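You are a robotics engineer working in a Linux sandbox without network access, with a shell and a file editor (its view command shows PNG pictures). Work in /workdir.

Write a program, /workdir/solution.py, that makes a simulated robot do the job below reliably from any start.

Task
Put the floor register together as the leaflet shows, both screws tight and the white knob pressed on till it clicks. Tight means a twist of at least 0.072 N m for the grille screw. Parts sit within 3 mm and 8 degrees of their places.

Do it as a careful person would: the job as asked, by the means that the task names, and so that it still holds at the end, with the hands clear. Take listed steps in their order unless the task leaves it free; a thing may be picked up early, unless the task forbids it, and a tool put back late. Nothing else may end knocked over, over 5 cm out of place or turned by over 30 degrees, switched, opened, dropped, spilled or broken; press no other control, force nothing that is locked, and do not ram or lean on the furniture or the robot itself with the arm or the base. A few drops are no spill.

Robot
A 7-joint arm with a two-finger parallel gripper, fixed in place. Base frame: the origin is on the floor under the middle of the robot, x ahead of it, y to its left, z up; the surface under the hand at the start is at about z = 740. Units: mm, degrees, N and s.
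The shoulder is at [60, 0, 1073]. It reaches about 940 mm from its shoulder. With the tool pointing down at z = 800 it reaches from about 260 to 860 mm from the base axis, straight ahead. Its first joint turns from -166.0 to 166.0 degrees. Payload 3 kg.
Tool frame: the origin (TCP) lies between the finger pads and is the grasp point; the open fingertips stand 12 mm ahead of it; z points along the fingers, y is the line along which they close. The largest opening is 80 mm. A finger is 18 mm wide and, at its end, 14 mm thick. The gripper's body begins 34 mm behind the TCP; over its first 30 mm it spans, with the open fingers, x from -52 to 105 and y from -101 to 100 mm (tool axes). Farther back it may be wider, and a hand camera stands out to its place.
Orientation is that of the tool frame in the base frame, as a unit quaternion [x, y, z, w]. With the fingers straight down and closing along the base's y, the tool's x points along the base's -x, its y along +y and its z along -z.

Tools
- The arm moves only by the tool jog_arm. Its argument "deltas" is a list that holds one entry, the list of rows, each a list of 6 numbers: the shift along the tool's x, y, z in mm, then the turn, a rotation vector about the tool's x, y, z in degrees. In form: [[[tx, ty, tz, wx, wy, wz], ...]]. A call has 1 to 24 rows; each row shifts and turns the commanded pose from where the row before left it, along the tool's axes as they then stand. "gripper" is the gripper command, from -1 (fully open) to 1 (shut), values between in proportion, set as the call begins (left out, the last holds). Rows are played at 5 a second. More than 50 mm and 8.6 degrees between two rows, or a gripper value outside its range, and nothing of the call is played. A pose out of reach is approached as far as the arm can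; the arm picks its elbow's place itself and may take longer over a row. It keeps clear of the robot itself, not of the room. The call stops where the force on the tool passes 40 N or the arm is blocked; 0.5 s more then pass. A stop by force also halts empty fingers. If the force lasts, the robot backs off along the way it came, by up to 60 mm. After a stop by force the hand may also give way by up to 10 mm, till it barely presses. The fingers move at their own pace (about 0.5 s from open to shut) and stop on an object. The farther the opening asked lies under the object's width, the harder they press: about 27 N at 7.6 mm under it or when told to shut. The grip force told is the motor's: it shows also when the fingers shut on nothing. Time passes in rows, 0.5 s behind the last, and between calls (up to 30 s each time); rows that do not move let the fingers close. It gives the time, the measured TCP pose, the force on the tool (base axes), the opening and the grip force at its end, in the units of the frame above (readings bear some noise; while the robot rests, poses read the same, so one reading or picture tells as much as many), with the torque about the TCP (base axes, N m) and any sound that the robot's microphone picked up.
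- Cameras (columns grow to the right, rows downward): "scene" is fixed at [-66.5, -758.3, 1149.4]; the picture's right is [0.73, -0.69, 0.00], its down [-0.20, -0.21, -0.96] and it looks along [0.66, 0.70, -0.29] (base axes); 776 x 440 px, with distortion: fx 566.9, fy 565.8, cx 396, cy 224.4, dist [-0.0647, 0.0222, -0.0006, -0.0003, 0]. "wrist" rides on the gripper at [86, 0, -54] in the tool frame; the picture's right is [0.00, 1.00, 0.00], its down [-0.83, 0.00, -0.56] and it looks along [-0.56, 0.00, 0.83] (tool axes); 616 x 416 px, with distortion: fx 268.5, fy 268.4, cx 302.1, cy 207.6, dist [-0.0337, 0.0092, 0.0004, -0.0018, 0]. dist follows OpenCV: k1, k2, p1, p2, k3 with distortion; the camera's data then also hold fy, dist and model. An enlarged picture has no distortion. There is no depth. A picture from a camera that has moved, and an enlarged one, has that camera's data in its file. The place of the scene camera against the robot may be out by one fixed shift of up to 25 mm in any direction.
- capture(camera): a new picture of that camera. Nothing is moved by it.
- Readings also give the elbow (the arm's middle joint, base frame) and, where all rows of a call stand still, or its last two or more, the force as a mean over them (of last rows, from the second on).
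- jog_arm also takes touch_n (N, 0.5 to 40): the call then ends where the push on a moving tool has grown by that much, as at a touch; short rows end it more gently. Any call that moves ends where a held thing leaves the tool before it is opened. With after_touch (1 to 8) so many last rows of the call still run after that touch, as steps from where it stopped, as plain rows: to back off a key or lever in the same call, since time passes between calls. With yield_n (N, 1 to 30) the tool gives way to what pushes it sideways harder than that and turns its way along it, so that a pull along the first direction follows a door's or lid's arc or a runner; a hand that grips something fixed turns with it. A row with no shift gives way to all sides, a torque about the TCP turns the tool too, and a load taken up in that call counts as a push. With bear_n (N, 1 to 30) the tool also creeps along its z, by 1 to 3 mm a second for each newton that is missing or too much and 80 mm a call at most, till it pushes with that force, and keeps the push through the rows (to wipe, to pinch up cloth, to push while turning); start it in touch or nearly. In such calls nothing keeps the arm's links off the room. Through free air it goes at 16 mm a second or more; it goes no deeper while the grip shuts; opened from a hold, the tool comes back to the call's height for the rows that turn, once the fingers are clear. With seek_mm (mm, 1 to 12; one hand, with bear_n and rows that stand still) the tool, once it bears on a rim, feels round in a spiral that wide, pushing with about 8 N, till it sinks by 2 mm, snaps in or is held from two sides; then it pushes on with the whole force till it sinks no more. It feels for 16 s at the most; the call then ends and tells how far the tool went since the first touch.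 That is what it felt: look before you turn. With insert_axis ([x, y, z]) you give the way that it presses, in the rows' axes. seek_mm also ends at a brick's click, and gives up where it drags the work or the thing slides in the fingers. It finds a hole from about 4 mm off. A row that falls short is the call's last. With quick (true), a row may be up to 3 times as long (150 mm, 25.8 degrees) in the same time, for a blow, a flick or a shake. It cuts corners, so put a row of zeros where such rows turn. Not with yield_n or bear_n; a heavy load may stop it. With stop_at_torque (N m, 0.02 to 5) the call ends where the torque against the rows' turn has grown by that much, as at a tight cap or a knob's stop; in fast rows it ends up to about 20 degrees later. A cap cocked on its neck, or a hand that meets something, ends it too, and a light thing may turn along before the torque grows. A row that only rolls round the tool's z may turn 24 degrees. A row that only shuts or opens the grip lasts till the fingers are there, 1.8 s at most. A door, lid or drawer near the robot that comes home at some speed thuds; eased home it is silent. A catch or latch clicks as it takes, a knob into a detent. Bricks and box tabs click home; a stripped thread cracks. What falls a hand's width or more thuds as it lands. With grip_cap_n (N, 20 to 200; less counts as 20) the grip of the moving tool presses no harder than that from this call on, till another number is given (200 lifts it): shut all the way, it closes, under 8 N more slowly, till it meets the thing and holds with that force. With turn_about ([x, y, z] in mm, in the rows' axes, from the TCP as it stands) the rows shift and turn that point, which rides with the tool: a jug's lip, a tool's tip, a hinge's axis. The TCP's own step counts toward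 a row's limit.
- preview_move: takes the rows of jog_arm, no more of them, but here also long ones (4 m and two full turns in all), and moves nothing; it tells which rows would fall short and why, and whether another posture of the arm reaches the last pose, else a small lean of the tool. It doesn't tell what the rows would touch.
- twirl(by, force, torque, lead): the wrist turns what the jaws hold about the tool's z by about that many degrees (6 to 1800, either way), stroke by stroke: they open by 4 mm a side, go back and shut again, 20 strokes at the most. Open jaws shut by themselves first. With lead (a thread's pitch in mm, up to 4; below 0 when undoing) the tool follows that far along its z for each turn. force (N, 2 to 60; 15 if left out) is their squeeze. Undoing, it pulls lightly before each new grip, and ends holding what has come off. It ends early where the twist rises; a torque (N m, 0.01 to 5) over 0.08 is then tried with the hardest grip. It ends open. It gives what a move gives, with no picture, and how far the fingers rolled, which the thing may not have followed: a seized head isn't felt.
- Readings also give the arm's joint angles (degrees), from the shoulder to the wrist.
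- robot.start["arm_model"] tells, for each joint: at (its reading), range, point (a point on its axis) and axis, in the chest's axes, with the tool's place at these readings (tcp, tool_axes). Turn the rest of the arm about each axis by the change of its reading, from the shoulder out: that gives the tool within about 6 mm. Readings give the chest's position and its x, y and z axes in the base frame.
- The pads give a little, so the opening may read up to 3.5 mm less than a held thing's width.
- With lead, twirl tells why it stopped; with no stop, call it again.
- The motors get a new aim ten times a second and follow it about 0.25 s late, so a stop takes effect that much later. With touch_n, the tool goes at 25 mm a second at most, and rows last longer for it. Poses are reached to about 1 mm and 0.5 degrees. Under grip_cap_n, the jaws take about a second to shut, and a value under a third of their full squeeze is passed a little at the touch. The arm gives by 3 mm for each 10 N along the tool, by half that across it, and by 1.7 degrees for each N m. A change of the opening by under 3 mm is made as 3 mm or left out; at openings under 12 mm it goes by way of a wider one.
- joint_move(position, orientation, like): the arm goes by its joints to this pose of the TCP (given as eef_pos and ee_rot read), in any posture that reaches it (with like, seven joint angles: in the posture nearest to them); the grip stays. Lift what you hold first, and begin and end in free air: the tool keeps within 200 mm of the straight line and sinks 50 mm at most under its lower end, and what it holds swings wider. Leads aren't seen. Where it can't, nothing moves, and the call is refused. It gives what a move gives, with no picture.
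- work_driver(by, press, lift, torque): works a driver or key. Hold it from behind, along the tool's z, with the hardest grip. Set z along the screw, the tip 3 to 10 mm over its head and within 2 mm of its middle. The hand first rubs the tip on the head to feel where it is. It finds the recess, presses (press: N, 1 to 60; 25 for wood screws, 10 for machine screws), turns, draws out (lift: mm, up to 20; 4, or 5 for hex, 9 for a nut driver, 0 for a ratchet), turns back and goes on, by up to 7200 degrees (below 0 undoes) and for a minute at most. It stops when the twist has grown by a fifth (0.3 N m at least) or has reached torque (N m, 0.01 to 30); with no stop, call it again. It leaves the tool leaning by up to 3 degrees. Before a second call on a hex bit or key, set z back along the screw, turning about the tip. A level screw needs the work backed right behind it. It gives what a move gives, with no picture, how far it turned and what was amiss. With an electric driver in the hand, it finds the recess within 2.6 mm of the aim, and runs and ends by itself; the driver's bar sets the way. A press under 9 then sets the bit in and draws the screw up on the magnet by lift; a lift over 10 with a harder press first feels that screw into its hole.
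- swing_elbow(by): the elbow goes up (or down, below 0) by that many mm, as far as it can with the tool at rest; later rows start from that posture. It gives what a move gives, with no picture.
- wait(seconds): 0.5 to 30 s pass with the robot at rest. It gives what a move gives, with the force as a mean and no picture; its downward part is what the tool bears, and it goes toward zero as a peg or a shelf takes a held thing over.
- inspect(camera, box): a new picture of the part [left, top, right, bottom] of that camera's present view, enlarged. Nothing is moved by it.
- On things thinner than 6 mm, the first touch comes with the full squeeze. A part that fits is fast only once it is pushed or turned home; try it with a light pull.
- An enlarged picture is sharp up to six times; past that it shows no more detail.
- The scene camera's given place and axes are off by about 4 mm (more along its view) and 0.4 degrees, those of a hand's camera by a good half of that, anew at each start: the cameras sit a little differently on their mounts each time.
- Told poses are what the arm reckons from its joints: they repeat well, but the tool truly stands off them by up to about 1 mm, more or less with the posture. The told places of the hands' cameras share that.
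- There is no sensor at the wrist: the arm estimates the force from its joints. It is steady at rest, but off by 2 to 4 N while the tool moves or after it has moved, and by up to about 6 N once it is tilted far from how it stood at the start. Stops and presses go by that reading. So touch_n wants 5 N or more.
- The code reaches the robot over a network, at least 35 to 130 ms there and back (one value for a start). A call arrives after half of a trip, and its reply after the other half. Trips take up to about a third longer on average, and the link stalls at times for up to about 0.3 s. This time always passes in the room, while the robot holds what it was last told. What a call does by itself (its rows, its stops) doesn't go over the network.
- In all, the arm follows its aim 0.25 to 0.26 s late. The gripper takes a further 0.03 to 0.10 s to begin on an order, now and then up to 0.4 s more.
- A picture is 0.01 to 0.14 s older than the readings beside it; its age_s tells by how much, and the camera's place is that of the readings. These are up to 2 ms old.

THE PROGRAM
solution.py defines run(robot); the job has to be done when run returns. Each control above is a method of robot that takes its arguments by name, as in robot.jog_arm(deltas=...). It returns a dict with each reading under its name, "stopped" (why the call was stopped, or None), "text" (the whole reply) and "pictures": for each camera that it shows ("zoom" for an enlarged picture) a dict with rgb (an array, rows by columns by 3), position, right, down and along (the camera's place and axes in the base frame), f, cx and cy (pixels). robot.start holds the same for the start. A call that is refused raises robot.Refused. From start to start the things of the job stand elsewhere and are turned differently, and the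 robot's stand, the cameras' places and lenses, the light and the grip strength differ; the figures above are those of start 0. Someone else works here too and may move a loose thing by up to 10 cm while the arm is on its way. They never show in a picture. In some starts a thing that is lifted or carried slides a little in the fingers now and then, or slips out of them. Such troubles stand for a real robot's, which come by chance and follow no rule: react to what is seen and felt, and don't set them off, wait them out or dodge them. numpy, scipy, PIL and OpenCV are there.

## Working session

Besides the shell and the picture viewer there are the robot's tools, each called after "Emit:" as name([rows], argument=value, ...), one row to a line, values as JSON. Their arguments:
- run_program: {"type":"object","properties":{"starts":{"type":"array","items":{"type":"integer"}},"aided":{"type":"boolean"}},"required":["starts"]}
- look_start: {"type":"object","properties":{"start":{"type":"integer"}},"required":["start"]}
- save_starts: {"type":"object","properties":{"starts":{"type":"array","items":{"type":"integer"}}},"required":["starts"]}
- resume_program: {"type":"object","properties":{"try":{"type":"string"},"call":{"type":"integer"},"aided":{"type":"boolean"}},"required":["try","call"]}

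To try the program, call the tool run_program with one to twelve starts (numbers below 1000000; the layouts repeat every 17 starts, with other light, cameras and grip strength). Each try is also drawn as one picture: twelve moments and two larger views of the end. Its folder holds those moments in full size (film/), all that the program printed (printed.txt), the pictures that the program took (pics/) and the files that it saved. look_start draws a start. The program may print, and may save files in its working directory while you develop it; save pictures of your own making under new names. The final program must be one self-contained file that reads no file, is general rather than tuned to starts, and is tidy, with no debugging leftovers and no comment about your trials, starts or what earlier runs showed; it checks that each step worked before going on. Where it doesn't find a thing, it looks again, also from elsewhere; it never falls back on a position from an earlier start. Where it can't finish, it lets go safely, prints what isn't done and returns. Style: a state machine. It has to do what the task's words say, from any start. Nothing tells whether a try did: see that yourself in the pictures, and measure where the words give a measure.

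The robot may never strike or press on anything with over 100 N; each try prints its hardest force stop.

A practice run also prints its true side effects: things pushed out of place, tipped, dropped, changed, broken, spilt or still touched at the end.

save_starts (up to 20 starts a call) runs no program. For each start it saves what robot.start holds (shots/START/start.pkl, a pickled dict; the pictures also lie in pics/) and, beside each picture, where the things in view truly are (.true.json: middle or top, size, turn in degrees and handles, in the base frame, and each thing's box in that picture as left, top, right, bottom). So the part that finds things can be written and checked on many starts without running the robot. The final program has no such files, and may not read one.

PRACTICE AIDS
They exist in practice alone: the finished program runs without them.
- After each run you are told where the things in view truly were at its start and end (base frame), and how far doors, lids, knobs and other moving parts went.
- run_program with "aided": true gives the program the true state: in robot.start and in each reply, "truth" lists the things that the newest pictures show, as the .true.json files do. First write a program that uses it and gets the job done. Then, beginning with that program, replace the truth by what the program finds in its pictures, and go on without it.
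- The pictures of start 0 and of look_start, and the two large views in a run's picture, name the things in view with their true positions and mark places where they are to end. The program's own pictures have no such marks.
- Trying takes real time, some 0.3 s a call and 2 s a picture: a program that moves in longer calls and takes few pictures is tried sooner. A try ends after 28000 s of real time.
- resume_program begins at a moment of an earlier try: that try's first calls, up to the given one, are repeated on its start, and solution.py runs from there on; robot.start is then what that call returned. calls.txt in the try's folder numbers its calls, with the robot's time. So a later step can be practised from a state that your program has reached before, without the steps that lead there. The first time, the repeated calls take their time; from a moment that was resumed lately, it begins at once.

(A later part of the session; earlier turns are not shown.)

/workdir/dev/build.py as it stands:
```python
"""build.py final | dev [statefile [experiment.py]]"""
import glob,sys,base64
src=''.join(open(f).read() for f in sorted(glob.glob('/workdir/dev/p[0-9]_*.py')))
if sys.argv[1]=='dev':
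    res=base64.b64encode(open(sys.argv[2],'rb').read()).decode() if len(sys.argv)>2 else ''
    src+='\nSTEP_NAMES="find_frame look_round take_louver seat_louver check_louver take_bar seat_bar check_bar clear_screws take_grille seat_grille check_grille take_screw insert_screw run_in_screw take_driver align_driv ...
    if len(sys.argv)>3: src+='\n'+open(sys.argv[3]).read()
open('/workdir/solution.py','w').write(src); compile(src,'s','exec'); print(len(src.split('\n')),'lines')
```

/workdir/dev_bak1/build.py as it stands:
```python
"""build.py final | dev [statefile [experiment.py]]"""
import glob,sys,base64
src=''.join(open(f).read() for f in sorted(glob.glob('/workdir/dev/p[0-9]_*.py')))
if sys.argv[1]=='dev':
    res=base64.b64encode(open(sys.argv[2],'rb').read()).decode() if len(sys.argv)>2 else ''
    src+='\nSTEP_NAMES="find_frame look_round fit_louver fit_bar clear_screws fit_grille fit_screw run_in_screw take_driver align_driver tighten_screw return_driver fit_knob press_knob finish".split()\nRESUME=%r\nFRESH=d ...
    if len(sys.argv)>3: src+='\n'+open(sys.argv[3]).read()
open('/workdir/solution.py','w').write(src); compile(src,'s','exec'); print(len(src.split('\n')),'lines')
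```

```bash
cd /workdir && cat dev/p5_steps.py
```

```text
# ---------------------------------------------------------------- the job

SLOTS = [-126.0 + 42 * k for k in range(7)]
HOLES = [-163.0, 163.0]
LEDGE, BAR_LEVEL, GRILLE_LEVEL, PLATE, KNOB_LEVEL = 12.0, 19.0, 50.0, 61.0, 63.0
HEAD_HEIGHT, KNOB_HEIGHT = 4.0, 18.0
HOLE_TO_END = 14.4
THREAD_PITCH, RUN_IN = 0.8, 2250.0
TIGHT = 0.15
MOST_SLANT = 4.0
MOST_VISITS = 7


class Job(Hands):
    """A state machine: each step does one thing, checks it and names the next step."""

    def __init__(self, robot):
        super().__init__(robot)
        self.frame = None
        self.empty_slots = list(SLOTS)
        self.empty_holes = list(HOLES)
        self.loose_heads = {}
        self.grille = None
        self.slot = None
        self.driver_home = None
        self.done = set()
        self.chance = np.random.default_rng(0)

    def wanted(self):
        counts = {"grille": 1, "tie bar": 1, "driver": 1, "louver": len(self.empty_slots),
                  "knob": 1, "block": 1}
        return {kind: 0 if kind in self.done else count for kind, count in counts.items()}

    def in_frame(self, x, z):
        return nudged(self.frame, [x, 0, z, 0, 0, 0])

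    # -- the frame

    def find_frame(self):
        arm, camera = self.arm, self.camera
        arm.go(raised(arm.aim, max(0, 400 - arm.height)), gripper=-1.0)
        for azimuth in (0, 40, -40, 80, -80):
            area = flat_pose(*(turn_z(azimuth) @ [500, 0, 0])[:2], azimuth)
            arm.go(camera.vantage(area[:3, 3], 560, azimuth, 85))
            picture = camera.take()
            plan = Plan([picture], raised(area, 50), (380, 600), 3)
            for pose, _ in plan.search(FRAME_WALLS, range(0, 180, 3), 14, 80, 3, 0.2):
                fit = fit_shape(FRAME, [picture], pose, FLAT, 12, slack=2)
                if fit.score > 0.7 and self.measure_frame(fit.pose, picture):
                    return self.look_round
        raise Trouble("the frame is not in sight")

    def measure_frame(self, pose, overview):
        arm, camera = self.arm, self.camera
        if pose[:2, 1] @ pose[:2, 3] < 0:
            pose = nudged(pose, [0, 0, 0, 0, 0, 180])
        wood = overview.project(apply(pose, skin(box(450, (-250, 100), 0), 15)))
        camera.tint = [float(np.median(sample(hue, wood[overview.shows(wood)])))
                       for hue in overview.hues()]
        above = camera.vantage(apply(pose, [0, 0, RIM_HEIGHT]), 300, yaw_of(pose) + 90, 88)
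        for x, y in ((0, 0), (-380, -150), (380, -150), (-300, -250), (300, -250)):
            if not self.calibrated:
                arm.go(shifted(above, pose[:3, :3] @ [x, y, 0]))
                self.calibrated = camera.calibrate()
        arm.go(above)
        picture = self.close_up(FRAME, pose, 12)
        fit = fit_shape(FRAME, [picture], pose, FLAT, 8, slack=0.8)
        if fit.score < 0.65:
            return False
        self.bench = Bench(fit.pose)
        self.frame = max((fit.pose, nudged(fit.pose, [0, 0, 0, 0, 0, 180])),
                         key=lambda frame: self.post_glint(picture, frame))
        self.bench.add("frame", self.frame)
        return True

    @staticmethod
    def post_glint(picture, frame):
        """How bright the posts' tops are, were the frame to face this way."""
        tops = [[x - 17 + side + across, y, 27.5] for x in SLOTS for side in (-6.8, 6.8)
                for y in (-48.5, 48.5) for across in (-0.7, 0, 0.7)]
        return -sample(picture.tone("dark"), picture.project(apply(frame, tops))).mean()

    def look_round(self):
        self.survey()
        if any(len(self.bench.all(kind)) < count for kind, count in self.wanted().items()
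               if kind != "block"):
            self.survey(again=True)
        for bar in self.bench.all("tie bar"):
            self.bench.add("stand", raised(bar.pose, TABLE - bar.place[2]))
        return self.take_louver

    # -- louvers

    def plan_louver(self, louver):
        """(cost, grasp, opening): a grip across the fork that also reaches an empty slot."""
        offers = []
        for side, tilt in itertools.product((0, 180), (0, -10, 8)):
            seated = make_pose([0, 0, 18], hand_down(side, tilt))
            strain = min(self.arm.strain(self.in_frame(x, LEDGE) @ seated) for x in self.empty_slots)
            for height, roll in ((18, 0), (23, 0), (23, 4), (23, -4), (23, 9), (23, -9)):
                hold = make_pose([0, 0, height], hand_down(side, tilt, roll))
                cost = abs(tilt) / 4 + abs(roll) / 2 + (height - 18) / 2 + 6 * strain ** 2
                if strain < 1.15:
                    offers.append((cost, louver.pose @ hold, 32))
        return self.cheapest(offers, [louver])

    def take_louver(self):
        plans = [(self.plan_louver(louver), louver) for louver in self.need("louver")]
        plans = [(plan, louver) for plan, louver in plans if plan]
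        if not plans:
            self.bench.forget(*self.bench.all("louver"))
            raise Trouble("no louver can be gripped")
        (_, grasp, _), louver = max(plans, key=lambda pair: self.arm.strain(
            self.in_frame(0, LEDGE) @ inverse(pair[1].pose) @ pair[0][1]) - 0.02 * pair[0][0])
        hold = inverse(louver.pose) @ grasp
        self.travel(raised(grasp, 65), width=32)
        self.refit(louver, LOUVER, [self.close_up(LOUVER, louver.pose, 12)])
        self.take_hold(louver, louver.pose @ hold, (9, 14))
        self.centre_hold()
        self.arm.rise(25)
        return self.seat_louver

    def refit_frame(self, picture, hiders):
        """The frame as this posture of the arm sees it; only its sides are seen well."""
        fit = fit_shape(FRAME, [picture], self.frame, (0, 2, 2, 0.0, 0.3, 0.2), 3, hiders, 0.6)
        return nudged(self.frame, offset(self.frame, fit.pose) * [0, 1, 0, 0, 0, 1] * (fit.score > 0.5))

    def seat_louver(self):
        arm = self.arm
        slot = min(self.empty_slots, key=lambda x: arm.strain(self.hand_for(self.in_frame(x, LEDGE))))
        self.travel(self.hand_for(self.in_frame(slot, RIM_HEIGHT + 25)))
        for _ in range(4):
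            arm.go(self.hand_for(self.in_frame(slot, RIM_HEIGHT + 7)), step=10)
            picture = self.camera.take(apply(self.in_frame(slot, RIM_HEIGHT), box(40, 66, (0, 15))))
            self.check_hold(LOUVER, picture, (3, 0.5, 3, 0.3, 10, 0.5))
            frame = self.refit_frame(picture, LOUVER.placed(arm.pose @ self.held.pose))
            seat = nudged(frame, [slot, 0, LEDGE, 0, 0, 0])
            arm.settle(self.hand_for(raised(seat, RIM_HEIGHT - LEDGE + 3)), (1.5, 0.4, 1.5))
            if not arm.feel(-(RIM_HEIGHT - LEDGE - 3) * UP, 10, step=3):
                arm.feel(-9 * UP)
            if (arm.pose @ self.held.pose)[2, 3] < seat[2, 3] + 1.8:
                break
        else:
            raise Trouble("the louver does not go down into its notches")
        self.let_go(26, 60)
        self.slot = slot
        return self.check_louver

    def louver_seated(self, slot, picture):
        seat = self.in_frame(slot, LEDGE)
        fit = fit_shape(LOUVER, [picture], seat, (4, 1, 0, 0, 0, 4), 5)
        miss = offset(seat, fit.pose)
        return fit.score > 0.35 and abs(miss[0]) < 3.5 and abs(miss[5]) < 3

    def check_louver(self):
        seat = self.in_frame(self.slot, LEDGE)
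        if not (self.louver_seated(self.slot, self.close_up(LOUVER, seat, 10))
                or self.louver_seated(self.slot, self.view(seat[:3, 3], 200, None, 88, 80, 60))):
            raise Trouble("the louver does not lie in its notches")
        self.empty_slots.remove(self.slot)
        return self.take_louver if self.empty_slots else self.take_bar

    # -- tie bar

    def take_bar(self):
        arm, bench = self.arm, self.bench
        bar = self.need("tie bar")[0]
        facing = heading(bar.place)
        side = facing + wrap(yaw_of(bar.pose) + 90 - facing, 180)
        pictures = [self.view(apply(bar.pose, BAR.middle), 250, side, 55, span=160)]
        self.refit(bar, BAR, pictures, (8, 8, 0, 0, 0, 8))
        offers = []
        for end in (0, 180):
            for tilt in (0, -10):
                hold = make_pose([0, 0, 37], hand_down(end, tilt))
                strain = min(arm.strain(self.bar_seat(way) @ hold) for way in (0, 180))
                offers.append((abs(tilt) / 4 + 6 * strain ** 2, bar.pose @ hold, 26, hold))
        plan = self.cheapest(offers, [bar])
        if plan is None:
            raise Trouble("the tie bar cannot be gripped")
        _, grasp, _, hold = plan
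        self.travel(raised(grasp, 60), width=26)
        pictures.append(self.camera.take(apply(bar.pose, box(100, 25, (0, 54)))))
        self.refit(bar, BAR, pictures, (3, 3, 1.5, 3, 0.5, 2), 4)
        bench.forget(*bench.all("stand"))
        bench.add("stand", raised(bar.pose, TABLE - bar.place[2]))
        self.take_hold(bar, bar.pose @ hold, (1.5, 6))
        self.centre_hold()
        arm.rise(25, step=4)
        return self.seat_bar

    def bar_seat(self, way, frame=None):
        return nudged(self.frame if frame is None else frame, [0, 0, BAR_LEVEL, 0, 0, way])

    def seat_bar(self):
        arm = self.arm
        way = min((0, 180), key=lambda way: arm.strain(self.hand_for(self.bar_seat(way))))
        self.travel(self.hand_for(raised(self.bar_seat(way), 60)))
        for along in (0, 1.5, -1.5, 3, -3):
            arm.go(self.hand_for(raised(self.bar_seat(way), 22)), step=8)
            picture = self.camera.take()
            self.check_hold(BAR, picture, (0, 0.5, 0, 0.3, 0, 1))
            frame = self.refit_frame(picture, [])
            seat = nudged(self.bar_seat(way, frame), [along, 0, 0, 0, 0, 0])
            arm.settle(self.hand_for(raised(seat, 17)), (0.6, 0.5, 1.5))
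            arm.feel(-20 * UP, 10)
            if (arm.pose @ self.held.pose)[2, 3] < seat[2, 3] + 1.8:
                break
        else:
            raise Trouble("the tie bar does not go down onto the pins")
        self.let_go(24, 60)
        return self.check_bar

    def check_bar(self):
        seat = self.bar_seat(0)
        for aside, elevation in ((90, 50), (110, 60)):
            picture = self.view(apply(seat, BAR.middle), 230, yaw_of(self.bench.pose) + aside, elevation, 160)
            fit = fit_shape(BAR_BACK, [picture], seat, (4, 0.8, 4, 0, 2, 0.5), 5)
            miss = offset(seat, fit.pose)
            if fit.score > 0.4 and abs(miss[0]) < 3 and abs(miss[2]) < 3.5 and abs(miss[4]) < 1.6:
                self.bench.add("tie bar", fit.pose)
                self.done.add("tie bar")
                return self.clear_screws
        raise Trouble("the tie bar does not sit on the pins")
```

```bash
cd /workdir && cat dev/p6_screws.py
```

```text
    # -- loose screws

    def locate_screw(self, place):
        """Looks at a brass speck from two sides; gives its pose if it is a screw."""
        pictures, rays = [], []
        for side, elevation in ((-35, 82), (45, 55)):
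            picture = self.view(place, 165, heading(place) + side, elevation, span=34, width=40)
            pixel = picture.speck("brass", place, 25, (40, 260))
            if pixel is None:
                return None
            pictures.append(picture)
            rays.append((picture.eye, picture.ray(pixel)))
            place = picture.on_level(pixel, place[2])
        middle = meeting(rays, place)
        for picture, (eye, ray) in zip(pictures, rays):
            picture.pose = shifted(picture.pose, middle - eye - ((middle - eye) @ ray) * ray)
        guesses = [nudged(make_pose(middle, turn_z(yaw) @ turn([0, pitch, 0])), [-6.5, 0, 0, 0, 0, 0])
                   for pitch in range(-81, 90, 18) for yaw in range(0, 360, 15)]
        guesses.sort(key=lambda pose: -sum(
            sample(p.tone("brass"), p.project(apply(pose, SCREW.corners * 0.9))).mean() for p in pictures))
        best = best_fit(fit_shape(SCREW, pictures, guess, (3, 3, 3, 0, 25, 25), 3, slack=0.5)
                        for guess in guesses[:4])
        return best.pose if best.score > 0.5 else None

    def find_screws(self, count):
        bench = self.bench
        for again in (False, True):
            for x, y in self.lookouts(again) if len(bench.all("screw")) < count else ():
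                tiles = [self.snap(bench.at(x, y + along), 230) for along in (-140, 70)]
                hiders = [solid for thing in bench.things for solid in thing.solids(3)[:2]
                          if thing.kind in ("frame", "leaflet", "driver", "louver", "screw", "head")]
                plan = Plan(tiles, nudged(bench.pose, [x, -20, 6, 0, 0, 0]), (215, 250), 1, hiders)
                for pose, _ in plan.search(SCREW, range(0, 360, 30), 5, (25, 25), 3, 0.3):
                    screw = self.locate_screw(apply(pose, [6.5, 0, 6]))
                    if screw is not None and all(
                            thing.distance(screw[None, :3, 3]) > 2 for thing in bench.all("screw")):
                        bench.add("screw", screw)
                    if len(bench.all("screw")) >= count:
                        return

    def screw_grip(self, point, yaw, tilt, aside):
        """The hand with its fingertips down on the surface under the point, beside it."""
        rot = hand_down(yaw, tilt)
        hand = make_pose(point - rot @ [aside, 0, 8.5], rot)
        return raised(hand, self.bench.level_under(point) - apply(hand, fingertips(0)[0])[:, 2].min())

    def pinch(self, screw, grip, widths, aside=0.0):
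        """From above the grip: down till the fingertips touch, aside as far as is free, and shut."""
        arm = self.arm
        arm.go(raised(grip, arm.aim[2, 3] - grip[2, 3]), step=15)
        touched = arm.feel((grip[2, 3] + 14 - arm.aim[2, 3]) * UP, 10, step=5)
        if not touched:
            arm.settle(raised(grip, 14), (0.6, 0.6, 0.8), 3)
            arm.feel(-16.5 * UP, 6)
        if arm.pose[2, 3] > grip[2, 3] + 2.5:
            arm.rise(40)
            self.bench.forget(screw)
            raise Trouble("something is in the way of the screw")
        if aside:
            arm.rise(1.5)
            arm.feel(aside * unit(grip[:3, 0] * [1, 1, 0]), 5, step=1)
            arm.feel(-2.5 * UP, 5, step=1)
        self.shut_on(screw, widths)

    def plan_shift(self, screw):
        """(cost, grip, opening, aside): any grip on a screw, best across its head."""
        axis, offers = screw.pose[:3, 0], []
        for yaw in np.r_[heading(axis) + np.arange(0, 360, 15), yaw_of(self.frame) + np.arange(0, 360, 90)]:
            along = abs(hand_down(yaw)[:, 1] @ axis)
            point = screw.place + 8 * min(1, 1.5 * along) * axis
            awkward = 8 * along if along < 0.3 else 3 if along > 0.97 else 6
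            for tilt, aside in itertools.product((0, 12, -12, 24, -24), (0, 5, -5, 9, -9)):
                cost = (awkward + abs(tilt) / (2 if tilt * aside < 0 else 8) + abs(aside) / 3
                        + self.chance.uniform(0, 1.5))
                offers.append((cost, self.screw_grip(point, yaw, tilt, aside), 18 + 12 * along, aside))
        return self.cheapest(offers, [screw], 1.5, spare=6)

    def shift_screw(self, screw, plan):
        """Lays a screw where it can be taken for its hole."""
        _, grip, width, aside = plan
        self.travel(raised(grip, 45), width)
        self.pinch(screw, grip, (3.5, 22), aside)
        if self.arm.width < 12:
            self.centre_hold()
        self.arm.rise(20, step=5)
        self.put_down(self.screw_bed()).pose[2, 3] = TABLE + 4.2

    def screw_bed(self):
        """A pose for the held screw, lying free on the table with room for the leaning hand."""
        hold, offers = self.held.pose, []
        tilt = min((0, -20, 15, -40), key=lambda t: abs((hand_down(0, t) @ hold[:3, 0])[2] + 0.15) + abs(t) / 150)
        points = np.r_[apply(hold, SCREW.corners), fingertips(0)[0]]
        for spot in self.free_spots():
            for yaw in heading(spot) + np.arange(-90, 181, 45):
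                rot = hand_down(yaw, tilt)
                hand = make_pose(spot - rot @ hold[:3, 3], rot)
                hand = raised(hand, TABLE - apply(hand, points)[:, 2].min())
                cost = np.linalg.norm(spot - self.arm.pose[:3, 3]) / 60 + 6 * self.arm.strain(hand)
                offers.append((cost, self.leaning_grip(hand @ hold, -30), 18, hand @ hold))
        plan = self.cheapest(offers, least_room=10, spare=12)
        if plan is None:
            raise Trouble("no free place for the screw")
        return plan[3]

    def leaning_grip(self, screw_pose, tilt):
        """A grip on a lying screw's head that lets its shank stand out beyond the fingertips."""
        return self.screw_grip(screw_pose[:3, 3], yaw_of(screw_pose) + 180, tilt, tilt / 12)

    def clear_screws(self):
        """Moves aside any screw that would ride on the grille or be roofed over by it."""
        self.find_screws(len(self.empty_holes))
        grille, frame = self.need("grille")[0], self.bench.all("frame")[0]
        for screw in self.bench.all("screw"):
            riding = grille.distance(screw.place[None]) < 12 and screw.place[2] > TABLE + 9
            plan = (riding or frame.distance(screw.place[None]) < 45) and self.plan_shift(screw)
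            if plan:
                self.shift_screw(screw, plan)
                return self.clear_screws
        return self.take_grille

    # -- grille

    def take_grille(self):
        arm, bench = self.arm, self.bench
        grille = self.need("grille")[0]
        side = heading(grille.place) + wrap(yaw_of(grille.pose) + 90 - heading(grille.place), 180)
        picture = self.view(apply(grille.pose, GRILLE.middle), 260, side, 85, span=195, width=60)
        self.refit(grille, GRILLE_RIM, [picture], (8, 8, 1.5, 0, 0, 8))
        offers = []
        for end in (0, 180):
            for roll in (0, 3, -3, 6, -6, 9, -9, 13, -13):
                hold = make_pose([0, 0, 16], hand_down(end, 0, roll))
                strain = min(arm.strain(self.grille_seat(way) @ hold) for way in (0, 180))
                offers.append((abs(roll) / 2 + 6 * strain ** 2, grille.pose @ hold, 34, hold))
        plan = self.cheapest(offers, [grille])
        if plan is None:
            raise Trouble("the grille cannot be gripped")
        _, grasp, width, hold = plan
        self.travel(raised(grasp, 60), width)
        self.refit(grille, GRILLE, [self.camera.take()], (2, 2, 1, 0, 0, 0.5), 4, 0.4)
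        self.take_hold(grille, grille.pose @ hold, (18, 25))
        self.centre_hold()
        arm.rise(30, step=3)
        return self.seat_grille

    def grille_seat(self, way):
        return nudged(self.frame, [0, 0, GRILLE_LEVEL, 0, 0, way])

    def seat_grille(self):
        arm = self.arm
        seat = min(map(self.grille_seat, (0, 180)), key=lambda seat: arm.strain(self.hand_for(seat)))
        self.travel(self.hand_for(raised(seat, 45)))
        for x, y in ((0, 0), (0, 1), (0, -1), (1.5, 0), (-1.5, 0)):
            arm.go(self.hand_for(raised(seat, 28)), step=8)
            self.check_hold(GRILLE, self.camera.take(), (3, 0.7, 3, 4, 4, 1), 8, 0.4)
            arm.settle(self.hand_for(nudged(seat, [x, y, 10, 0, 0, 0])), (0.6, 0.5, 1.5))
            arm.feel(-14 * UP, 10)
            if (arm.pose @ self.held.pose)[2, 3] < seat[2, 3] + 1.8:
                break
        else:
            raise Trouble("the grille does not go down into the frame")
        self.let_go(34, 60)
        return self.check_grille

    def check_grille(self):
        seat = self.grille_seat(0)
        for elevation in (88, 70):
            picture = self.view(apply(seat, GRILLE.middle), 300, yaw_of(self.bench.pose) + 90, elevation, 195, 60)
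            fit = fit_shape(GRILLE_RIM, [picture], seat, (3, 3, 1, 0, 0, 2), 5, slack=0.8)
            miss = offset(seat, fit.pose)
            if fit.score > 0.5 and np.abs(miss).max() < 3:
                self.grille = nudged(seat, miss * [1, 1, 0, 0, 0, 1])
                self.bench.add("grille", self.grille)
                self.done.add("grille")
                return self.take_screw
        raise Trouble("the grille does not sit on the frame")

    # -- screws into their holes

    def hole(self, x, height=0.0):
        return apply(self.grille, [x, 0, PLATE - GRILLE_LEVEL + height])

    def take_screw(self):
        arm, bench = self.arm, self.bench
        self.find_screws(1)
        if not bench.all("screw"):
            raise Trouble("no screw in sight")
        screw = bench.all("screw")[0]
        bench.forget(screw)
        pose = self.locate_screw(apply(screw.pose, [6.5, 0, 0]))
        if pose is None:
            raise Trouble("the screw is not where it was")
        screw = bench.add("screw", pose)
        plan = None
        if pose[2, 3] < TABLE + 8 and abs(pose[2, 0] + 0.15) < 0.25:
            screw.pose = nudged(flat_pose(*pose[:2, 3], yaw_of(pose)), SCREW_LIE)
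            plan = self.cheapest([(0.1 * (35 + tilt), self.leaning_grip(screw.pose, tilt), 18, tilt)
                                  for tilt in (-35, -28, -20)], [screw], 3, spare=6)
        if plan is None or arm.strain(plan[1]) > 0.85:
            plan = self.plan_shift(screw)
            if plan is None:
                bench.forget(screw)
                raise Trouble("a screw lies where the fingers cannot reach it")
            self.shift_screw(screw, plan)
            return self.take_screw
        _, grip, width, tilt = plan
        self.travel(raised(grip, 35), width=26)
        self.refit(screw, SCREW, [self.snap(screw.place, 26)], (4, 4, 0, 0, 0, 10), 4, 0.45)
        screw.pose = nudged(flat_pose(*screw.place[:2], yaw_of(screw.pose)), SCREW_LIE)
        arm.grip(width)
        self.pinch(screw, self.leaning_grip(screw.pose, tilt), (6, 10))
        self.centre_hold()
        arm.rise(20, step=5)
        return self.insert_screw

    def nearest(self, holes):
        return min(holes, key=lambda x: np.linalg.norm(self.hole(x) - self.arm.pose[:3, 3]))

    def find_hole(self, x, picture):
        fit = best_fit(fit_shape(HOLE, [picture], make_pose(self.hole(x + along)), (3, 3, 0, 0, 0, 0), 3)
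                       for along in (0, 2.5, -2.5))
        if fit.score < 0.6:
            raise Trouble("the screw's hole is not in sight")
        return fit.pose[:3, 3]

    def swing_screw(self, x, outward):
        """Brushes the shank against the grille's end until the screw hangs plumb."""
        arm, yaw = self.arm, heading(outward)
        rot = hand_down(yaw)
        start, low, end = (make_pose(self.hole(x, height) + away * outward - rot @ self.held.place, rot)
                           for away, height in ((36, 4.6), (20, 4.6), (HOLE_TO_END - 1.3, 14)))
        self.travel(raised(start, 22))
        arm.settle(start, (1, 1, 0.6), touch_n=12)
        arm.go(low, end, step=2, touch_n=18)
        self.swivelled(0)
        self.tip_is_at(self.find_hole(x, self.snap(self.hole(x), 18)) + HOLE_TO_END * outward, outward)
        arm.go(shifted(arm.aim, 2 * outward), shifted(arm.aim, 2 * outward + 14 * UP), step=4)

    def insert_screw(self):
        arm, x = self.arm, self.nearest(self.empty_holes)
        outward = np.sign(x) * self.grille[:3, 0]
        self.swing_screw(x, outward)
        yaw, mouth, spread = heading(outward), self.hole(x), (2.5, 0.7, 0.3, 0, 8, 2)
        for miss in (0, 0, 1, -1, 2, -2):
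            arm.go(self.upright(mouth + 9 * UP, yaw), step=5)
            picture = self.snap(mouth + 8 * UP, 26)
            self.check_hold(SCREW, picture, spread, 4, 0.78, TIPS["screw"])
            mouth = self.find_hole(x, picture)
            arm.settle(self.upright(mouth + 2.5 * UP + miss * outward, yaw), (0.4, 0.4, 1))
            touched = arm.feel(-17 * UP, 5, step=1)
            depth = mouth[2] - self.tip()[2]
            log("depth", depth, self.tip() - mouth)
            if not touched:
                raise Trouble("the screw does not reach its thread")
            if depth > 9:
                break
            if depth < 2.5:
                self.tip_is_at(mouth, UP)
                spread = (0.3, 0.7, 2.5, 0, 8, 2)
        else:
            raise Trouble("the screw does not go into its hole")
        self.let_go(18, 30)
        self.empty_holes.remove(x)
        self.loose_heads[x] = mouth
        return self.run_in_screw

    def measure_head(self, x):
        """Notes the top of the head of the screw in this hole; tells whether there is one."""
        mouth = np.r_[self.loose_heads[x][:2], TABLE + PLATE]
        for aside in (0, 60):
            picture = self.view(mouth + 6 * UP, 130, heading(mouth) + aside, 45, span=26, width=30)
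            fit = best_fit(fit_shape(HEAD, [picture], make_pose(mouth + height * UP, turn([0, 90, 0])),
                                     (3, 0.5, 0.5, 0, 0, 0), 3) for height in (2, 4.5, 7))
            if fit.score > 0.76:
                self.loose_heads[x] = fit.pose[:3, 3] + 2 * UP
                return True
        return False

    def run_in_screw(self):
        """Turns the screw in with the fingers until its head is about down."""
        arm, x = self.arm, self.nearest(self.loose_heads)
        mouth = self.loose_heads[x]
        hand = make_pose(mouth + TIP_REACH * UP, hand_down(heading(mouth) + 45))
        self.travel(raised(hand, 30), width=24)
        arm.settle(raised(hand, 14), (0.5, 0.5, 1))
        arm.feel(-16 * UP, 6)
        if arm.pose[2, 3] < hand[2, 3] + 2.5:
            arm.rise(1)
            left = RUN_IN
            while left > 150:
                before = arm.reply["time_s"]
                arm.do("twirl", by=min(left, 1800), force=15)
                left -= arm.reply["fingers rolled"]
                if arm.reply["time_s"] < before + 50 or arm.reply["fingers rolled"] < 300:
                    break
        arm.rise(30)
        arm.unwind()
        if self.measure_head(x):
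            self.bench.add("head", make_pose(mouth))
        else:
            self.empty_holes.append(x)
            del self.loose_heads[x]
        return self.take_screw if self.empty_holes else self.take_driver
```

```bash
cd /workdir && cat dev/p7_driver.py dev/p9_run.py; cat dev/lg.sh; cat dev/fits.py; ls runs | tail -8; ls runs/038_start1 | head -80
```

```text
    # -- tightening

    def take_driver(self):
        driver = self.need("driver")[0]
        picture = self.view(apply(driver.pose, DRIVER.middle), 230, span=125, width=50)
        self.refit(driver, DRIVER_CAPS, [picture])
        plan = self.cheapest([(0.3 * (40 + tilt), make_pose(apply(driver.pose, [4, 0, 0]), hand_down(
            yaw_of(driver.pose) + 180, tilt)), 50) for tilt in (-40, -32, -24, -12)], [driver])
        if plan is None:
            raise Trouble("the driver cannot be gripped")
        if self.driver_home is None:
            self.driver_home = driver.pose
        self.travel(raised(plan[1], 60), width=50)
        self.take_hold(driver, plan[1], (28, 36))
        self.centre_hold()
        self.arm.rise(30, step=5)
        return self.align_driver if self.loose_heads else self.return_driver

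    def driver_tip(self):
        return apply(self.held.pose, [TIPS["driver"], 0, 0])

    def over(self, point, yaw):
        """The upright hand with the driver's tip at the point."""
        return make_pose(point - hand_down(yaw) @ self.driver_tip(), hand_down(yaw))

    def touch_table(self, hand):
        self.travel(raised(hand, 25))
        if not self.arm.feel(-40 * UP, 5):
            raise Trouble("the driver does not meet the table")

    def align_driver(self):
        """Props the tip on the table and turns the hand until the driver lines up with it."""
        arm = self.arm
        offers = []
        for spot in self.free_spots():
            for aside in (45, 60, 90, 120, -60, -90):
                yaw = heading(spot) + aside
                cost = (np.linalg.norm(spot - arm.pose[:3, 3]) / 150 + abs(aside - 70) / 90
                        + 6 * arm.strain(self.over(spot, yaw)) + self.chance.uniform(0, 0.5))
                offers.append((cost, self.propped(spot, yaw, 20, 20 + self.slant()), 34, spot, yaw))
        plan = self.cheapest(offers, least_room=20)
        if plan is None:
            raise Trouble("no free place to prop the driver")
        spot, yaw = plan[3:]
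        for _ in range(4):
            slant = self.slant()
            if abs(slant) > MOST_SLANT:
                lean = math.copysign(20, slant)
                self.touch_table(self.propped(spot, yaw, lean, lean + slant))
                arm.go(make_pose(arm.aim[:3, 3], hand_down(yaw, lean * 0.93)), turn_step=3)
                self.swivelled(0)
                arm.rise(25, step=5)
            self.touch_table(self.over(spot, yaw))
            self.tip_is_at(spot, UP)
            arm.rise(45)
            self.measure_bit()
            if abs(self.slant()) <= MOST_SLANT:
                return self.tighten_screw
        raise Trouble("the driver does not line up with the fingers")

    def measure_bit(self):
        """Finds the driver's tip against the table; the handle stays between the pads."""
        hand, length = self.arm.pose, self.driver_tip()[2]
        picture = self.snap(apply(hand, [0, 0, length]), 52)
        fit = best_fit(fit_shape(BIT, [picture], hand @ make_pose([x, 0, length], turn([0, -90, 0])),
                                 (0, 1.5, 1, 0, 0, 0), 1.5, slack=0.3) for x in np.arange(-27, 28, 1.5))
        if fit.score < 0.5:
            raise Trouble("the driver's tip is not in sight")
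        tip = apply(inverse(hand), fit.pose[:3, 3])
        self.held.pose = make_pose(tip - TIPS["driver"] * unit(tip), turn([0, -90, 0]) @ turn_onto(
            [1, 0, 0], turn([0, 90, 0]) @ tip))
        log("bit", tip, self.driver_tip(), self.slant())

    def tighten_screw(self):
        arm, x = self.arm, self.nearest(self.loose_heads)
        top = self.loose_heads[x]
        plan = self.cheapest([(abs(aside - 70) / 30, self.over(top, heading(top) + aside), 34,
                               heading(top) + aside) for aside in range(-30, 151, 20)], least_room=10)
        if plan is None:
            raise Trouble("no room for the driver at the screw")
        yaw = plan[3]
        self.travel(self.over(top + 28 * UP, yaw))
        fit = fit_shape(HEAD, [self.snap(top, 22)], make_pose(top - 2 * UP, turn([0, 90, 0])),
                        (0, 3, 3, 0, 0, 0), 4, DRIVER.placed(arm.pose @ self.held.pose))
        if fit.score < 0.7:
            print("tighten_screw: the screw's head is not in sight")
            self.empty_holes.append(x)
            del self.loose_heads[x]
        elif self.drive(x, fit.pose[:3, 3] + 2 * UP, yaw):
            del self.loose_heads[x]
        return self.align_driver if self.loose_heads else self.return_driver

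    def drive(self, x, top, yaw):
        """Works the driver on the head whose top is there; tells whether the screw is tight."""
        arm = self.arm
        arm.settle(self.over(top + 11 * UP, yaw), (0.6, 0.5, 1.5), touch_n=10)
        arm.feel(-16 * UP, 5)
        log("touch over top", self.tip() - top)
        tight = False
        if abs(self.tip()[2] - top[2] + 1.5) < 3.5:
            arm.settle(self.over(top + 6 * UP, yaw), (0.6, 0.5, 1.5))
            arm.do("work_driver", by=1440, press=10, lift=4, torque=TIGHT)
            log("tip height", self.tip() - self.hole(x))
            seated = self.hole(x, HEAD_HEIGHT)[2]
            tight = "twist" in str(arm.reply["stopped"]) and self.tip()[2] < seated + 1
            sunk = arm.reply.get("turned", 0) / 360 * THREAD_PITCH
            self.loose_heads[x][2] = max(top[2] - sunk, seated)
        arm.rise(25, step=5)
        arm.unwind()
        return tight

    def return_driver(self):
        """Props the tip where it lay, and swings the handle down onto the table."""
        arm, home = self.arm, self.driver_home
        tip, yaw = apply(home, [TIPS["driver"], 0, 0]), yaw_of(home) + 180
        tip[2] = TABLE
        slant = self.slant()
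        self.touch_table(self.propped(tip, yaw, -40 - slant, -40))
        arm.go(*[self.propped(tip, yaw, lean, -40)
                 for lean in np.linspace(-40 - slant, -80, 12)], touch_n=25)
        self.swivelled(40)
        arm.feel(-20 * UP, 12)
        self.let_go(50, 60)
        self.bench.add("driver", home)
        return self.take_screw if self.empty_holes else self.take_knob

    # -- knob

    def take_knob(self):
        arm = self.arm
        knob = self.need("knob")[0]
        plan = self.cheapest([(abs(aside - 20) / 60, make_pose(knob.place + 16 * UP, hand_down(
            heading(knob.place) + aside)), 36) for aside in range(-90, 181, 15)], [knob])
        if plan is None:
            raise Trouble("the knob cannot be gripped")
        self.travel(raised(plan[1], 65), width=36)
        self.refit(knob, KNOB, [self.close_up(KNOB, knob.pose, 14)], (8, 8, 0, 0, 0, 0), least=0.45)
        self.take_hold(knob, make_pose(knob.place + 16 * UP, plan[1][:3, :3]), (16, 22))
        self.held.pose = make_pose(self.held.pose[:3, 3] * [1, 0, 1], np.diag([-1.0, 1.0, -1.0]))
        arm.rise(25)
        return self.set_knob_on

    def set_knob_on(self):
        arm = self.arm
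        stem = self.bar_seat(0)
        yaw = min((yaw_of(stem) + aside for aside in (0, 180)),
                  key=lambda yaw: arm.strain(make_pose(stem[:3, 3], hand_down(yaw))))
        self.travel(self.hand_for(flat_pose(*stem[:2, 3], yaw, TABLE + 100)))
        for miss in ((0, 0), (1.2, 0), (-1.2, 0), (0, 1.2), (0, -1.2)):
            arm.go(self.hand_for(flat_pose(*stem[:2, 3], yaw, TABLE + 92)), step=6)
            picture = self.snap(apply(stem, [0, 0, 68]), 36)
            self.check_hold(KNOB_BODY, picture, (2, 0.5, 2, 0, 3, 0), 4, 0.0)
            fit = fit_shape(STEM, [picture], stem, (3, 2, 0, 0, 0, 0), 4)
            if fit.score > 0.4:
                stem = fit.pose
            place = apply(stem, [*miss, 0])
            arm.settle(self.hand_for(flat_pose(*place[:2], yaw, TABLE + 76)), (0.5, 0.5, 1))
            arm.feel(-14 * UP, 8, step=1)
            if (arm.pose @ self.held.pose)[2, 3] < TABLE + 70:
                break
        else:
            raise Trouble("the knob does not go onto the stem")
        self.let_go(36, 30)
        self.bench.add("knob", flat_pose(*stem[:2, 3], yaw, TABLE + KNOB_LEVEL + 4))
        return self.press_knob

    def press_knob(self):
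        """Presses the knob home with the shut fingertips, harder each time, until it clicks."""
        arm, knob = self.arm, self.bench.all("knob")[0]
        home = make_pose([*knob.place[:2], TABLE + KNOB_LEVEL + KNOB_HEIGHT + TIP_REACH],
                         hand_down(yaw_of(knob.pose)))
        self.travel(raised(home, 25), width=0)
        for force, step in ((25, 1), (38, 1), (40, 3)):
            arm.settle(raised(home, 13), (0.7, 0.7, 1.5))
            arm.feel(-30 * UP, force, step)
            clicked = "snap" in str(arm.reply.get("heard"))
            arm.rise(13, step=5)
            if clicked:
                self.done.add("knob")
                arm.rise(30)
                return self.finish
        raise Trouble("the knob does not click")

    def finish(self):
        self.view(self.in_frame(0, PLATE)[:3, 3], 300, yaw_of(self.bench.pose) + 90, 60, 195, 60)
        return None


    # -- the state machine

    def progress(self):
        return len(self.empty_slots), len(self.done), len(self.empty_holes), len(self.loose_heads)

    def undone(self):
        left = [f"{len(self.empty_slots)} louvers"] * bool(self.empty_slots)
        left += [f"the {kind}" for kind in ("tie bar", "grille", "knob") if kind not in self.done]
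        left += [f"{len(self.empty_holes)} screws to put in"] * bool(self.empty_holes)
        return left + [f"{len(self.loose_heads)} screws to tighten"] * bool(self.loose_heads)

    def put_back(self):
        if self.held.kind == "driver":
            self.return_driver()
        else:
            self.put_down(self.screw_bed() if self.held.kind == "screw" else self.home)

    def recover(self, put_back):
        """Frees the hand after a setback, and notes whether it still holds its thing."""
        arm = self.arm
        for _ in range(3):
            try:
                arm.rest()
                arm.aim = arm.pose
                if self.held and not self.widths[0] < arm.width < self.widths[1]:
                    self.held = None
                if arm.height < 250:
                    arm.rise(25, step=6)
                if self.held and put_back:
                    self.put_back()
                return
            except (Trouble, self.robot.Refused) as trouble:
                print(f"recover: {trouble}")

    def work(self, step):
        """Runs the steps. One that meets trouble is tried again, then begun anew empty-handed."""
        visits, anew = collections.Counter(), step
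        while step:
            stage = step.__name__, self.progress()
            visits[stage] += 1
            if visits[stage] > MOST_VISITS:
                self.recover(put_back=True)
                return
            if not self.held:
                anew = step
            try:
                step = step()
            except (Trouble, self.robot.Refused) as trouble:
                print(f"{step.__name__}: {trouble}")
                self.recover(put_back=step == anew or visits[stage] % 2 == 0)
                if not self.held:
                    step = anew


def run(robot):
    job = Job(robot)
    job.work(job.find_frame)
    if job.undone():
        print("Not done:", ", ".join(job.undone()))
#!/bin/bash
# lg.sh run [pattern]
d=$(ls -d /workdir/runs/$(printf %03d $1)_* | head -1)
grep -v "find d\|find_leaflet d" $d/log.txt | cut -c1-${W:-200} | sed 's/  */ /g; s/\[ /[/g' | grep "${2:-.}"
import cv2,numpy as np,glob,sys
ims=[]
for n in sys.argv[2:]:
    im=cv2.imread(glob.glob(f'/workdir/runs/{sys.argv[1]}*/fit{int(n):03d}*')[0]); ims.append(cv2.resize(im,None,fx=1.5,fy=1.5,interpolation=cv2.INTER_CUBIC)); cv2.putText(ims[-1],n,(5,20),0,.7,(255,0,255),2)
h=max(i.shape[0] for i in ims);w=max(i.shape[1] for i in ims); cols=2 if w<1000 else 1
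M=np.zeros(((len(ims)+cols-1)//cols*h,cols*w,3),np.uint8)
for k,i in enumerate(ims): M[k//cols*h:k//cols*h+i.shape[0],k%cols*w:k%cols*w+i.shape[1]]=i
cv2.imwrite('/workdir/tmp/a.png',M)
031_start1
032_start1
033_start1
034_start1
035_start1
036_start1
037_start1
038_start1
calls.txt
film
film.png
fit001_SCREW.jpg
fit002_SCREW.jpg
fit003_GRILLE_RIM.jpg
fit004_GRILLE.jpg
fit005_?.jpg
fit006_GRILLE_RIM.jpg
fit007_SCREW.jpg
fit008_SCREW.jpg
fit009_HOLE.jpg
fit010_?.jpg
fit011_HOLE.jpg
fit012_HEAD.jpg
fit013_SCREW.jpg
fit014_SCREW.jpg
fit015_HOLE.jpg
fit016_?.jpg
fit017_HOLE.jpg
fit018_HEAD.jpg
fit019_DRIVER_CAPS.jpg
fit020_DRIVER_NOSE.jpg
fit021_DRIVER_NOSE.jpg
fit022_DRIVER_NOSE.jpg
fit023_HEAD.jpg
fit024_DRIVER_NOSE.jpg
fit025_HEAD.jpg
fit026_DRIVER_NOSE.jpg
fit027_HEAD.jpg
fit028_DRIVER_NOSE.jpg
fit029_HEAD.jpg
fit030_DRIVER_NOSE.jpg
fit031_HEAD.jpg
fit032_DRIVER_NOSE.jpg
fit033_HEAD.jpg
fit034_DRIVER_NOSE.jpg
fit035_HEAD.jpg
fit036_DRIVER_NOSE.jpg
fit037_HEAD.jpg
fit038_DRIVER_NOSE.jpg
fit039_HEAD.jpg
log.txt
pics
printed.txt
solution.py
state245.pkl
state286.pkl
state298.pkl
state310.pkl
state313.pkl
state330.pkl
state337.pkl
state348.pkl
state360.pkl
state377.pkl
state383.pkl
state391.pkl
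state401.pkl
state412.pkl
state440.pkl
state448.pkl
state453.pkl
state461.pkl
state466.pkl
state474.pkl
state480.pkl
state488.pkl
state493.pkl
state504.pkl
state509.pkl
state520.pkl
state525.pkl
state533.pkl
state538.pkl
state549.pkl
state554.pkl
state562.pkl
takes.pkl
```

```bash
cd /workdir && python3 dev/build.py dev runs/038_start1/state360.pkl && sed -n '355,362p' runs/038_start1/calls.txt
```

```text
1974 lines
355 697.1 s jog_arm
356 699.0 s jog_arm
357 703.6 s jog_arm
358 704.6 s wait
359 704.7 s inspect
360 708.5 s jog_arm
361 709.5 s wait
362 709.6 s inspect
```

Emit:
resume_program(try="038_start1", call=359)

```text
start 1: the program ran to its end; ended at 1214 s after 193 calls; force stops 0; side effects: none; picture: runs/039_start1/film.png
truly, at the start (base frame, mm): louver middle [400.0, 294.0, 750.0], turned -92.0 degrees; louver middle [406.0, 361.0, 750.0], turned -91.0 degrees; louver middle [402.0, 431.0, 750.0], turned -89.0 degrees; louver middle [390.0, 535.0, 750.0], turned -15.0 degrees; louver middle [563.0, 535.0, 750.0], turned -54.0 degrees; louver middle [639.0, 315.0, 750.0], turned -173.0 degrees; louver middle [524.0, 323.0, 750.0], turned 179.0 degrees; tie bar middle [565.0, -329.0, 772.0], turned -91.0 degrees; floor grille middle [354.0, 72.0, 745.0], turned -88.0 degrees; grille screw middle [464.0, -22.0, 743.0], turned -169.0 degrees; grille screw middle [616.0, -395.0, 743.0], turned -72.0 degrees; slide knob middle [724.0, -288.0, 749.0], turned 21.0 degrees; register frame middle [545.0, 50.0, 768.0], turned -90.0 degrees
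truly, at the end (base frame, mm): louver middle [544.0, 50.0, 762.0], turned -90.0 degrees; louver middle [544.0, 92.0, 762.0], turned -90.0 degrees; louver middle [544.0, 134.0, 762.0], turned -90.0 degrees; louver middle [544.0, 176.0, 762.0], turned -90.0 degrees; louver middle [544.0, 8.0, 762.0], turned -90.0 degrees; louver middle [545.0, -34.0, 762.0], turned -90.0 degrees; tie bar middle [544.0, 49.0, 786.0], turned -90.0 degrees; floor grille middle [545.0, 50.0, 795.0], turned 90.0 degrees; slide knob middle [724.0, -288.0, 749.0], turned 21.0 degrees; slotted block middle [565.0, -329.0, 749.0], turned -91.0 degrees; screw block middle [490.0, -240.0, 749.0], turned -90.0 degrees; leaflet middle [795.0, 43.0, 873.0], turned -91.0 degrees; register frame middle [544.0, 50.0, 768.0], turned -90.0 degrees; cross screwdriver middle [331.0, -294.0, 755.0], turned -85.0 degrees
take_knob: the knob is not where it was
take_knob: the knob is not where it was
take_knob: the knob is not where it was
take_knob: the knob is not where it was
take_knob: the knob is not where it was
take_knob: the knob is not where it was
take_knob: the knob is not where it was
calls 553 pics 36 sim 1214s real 597s cpu 6s
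```

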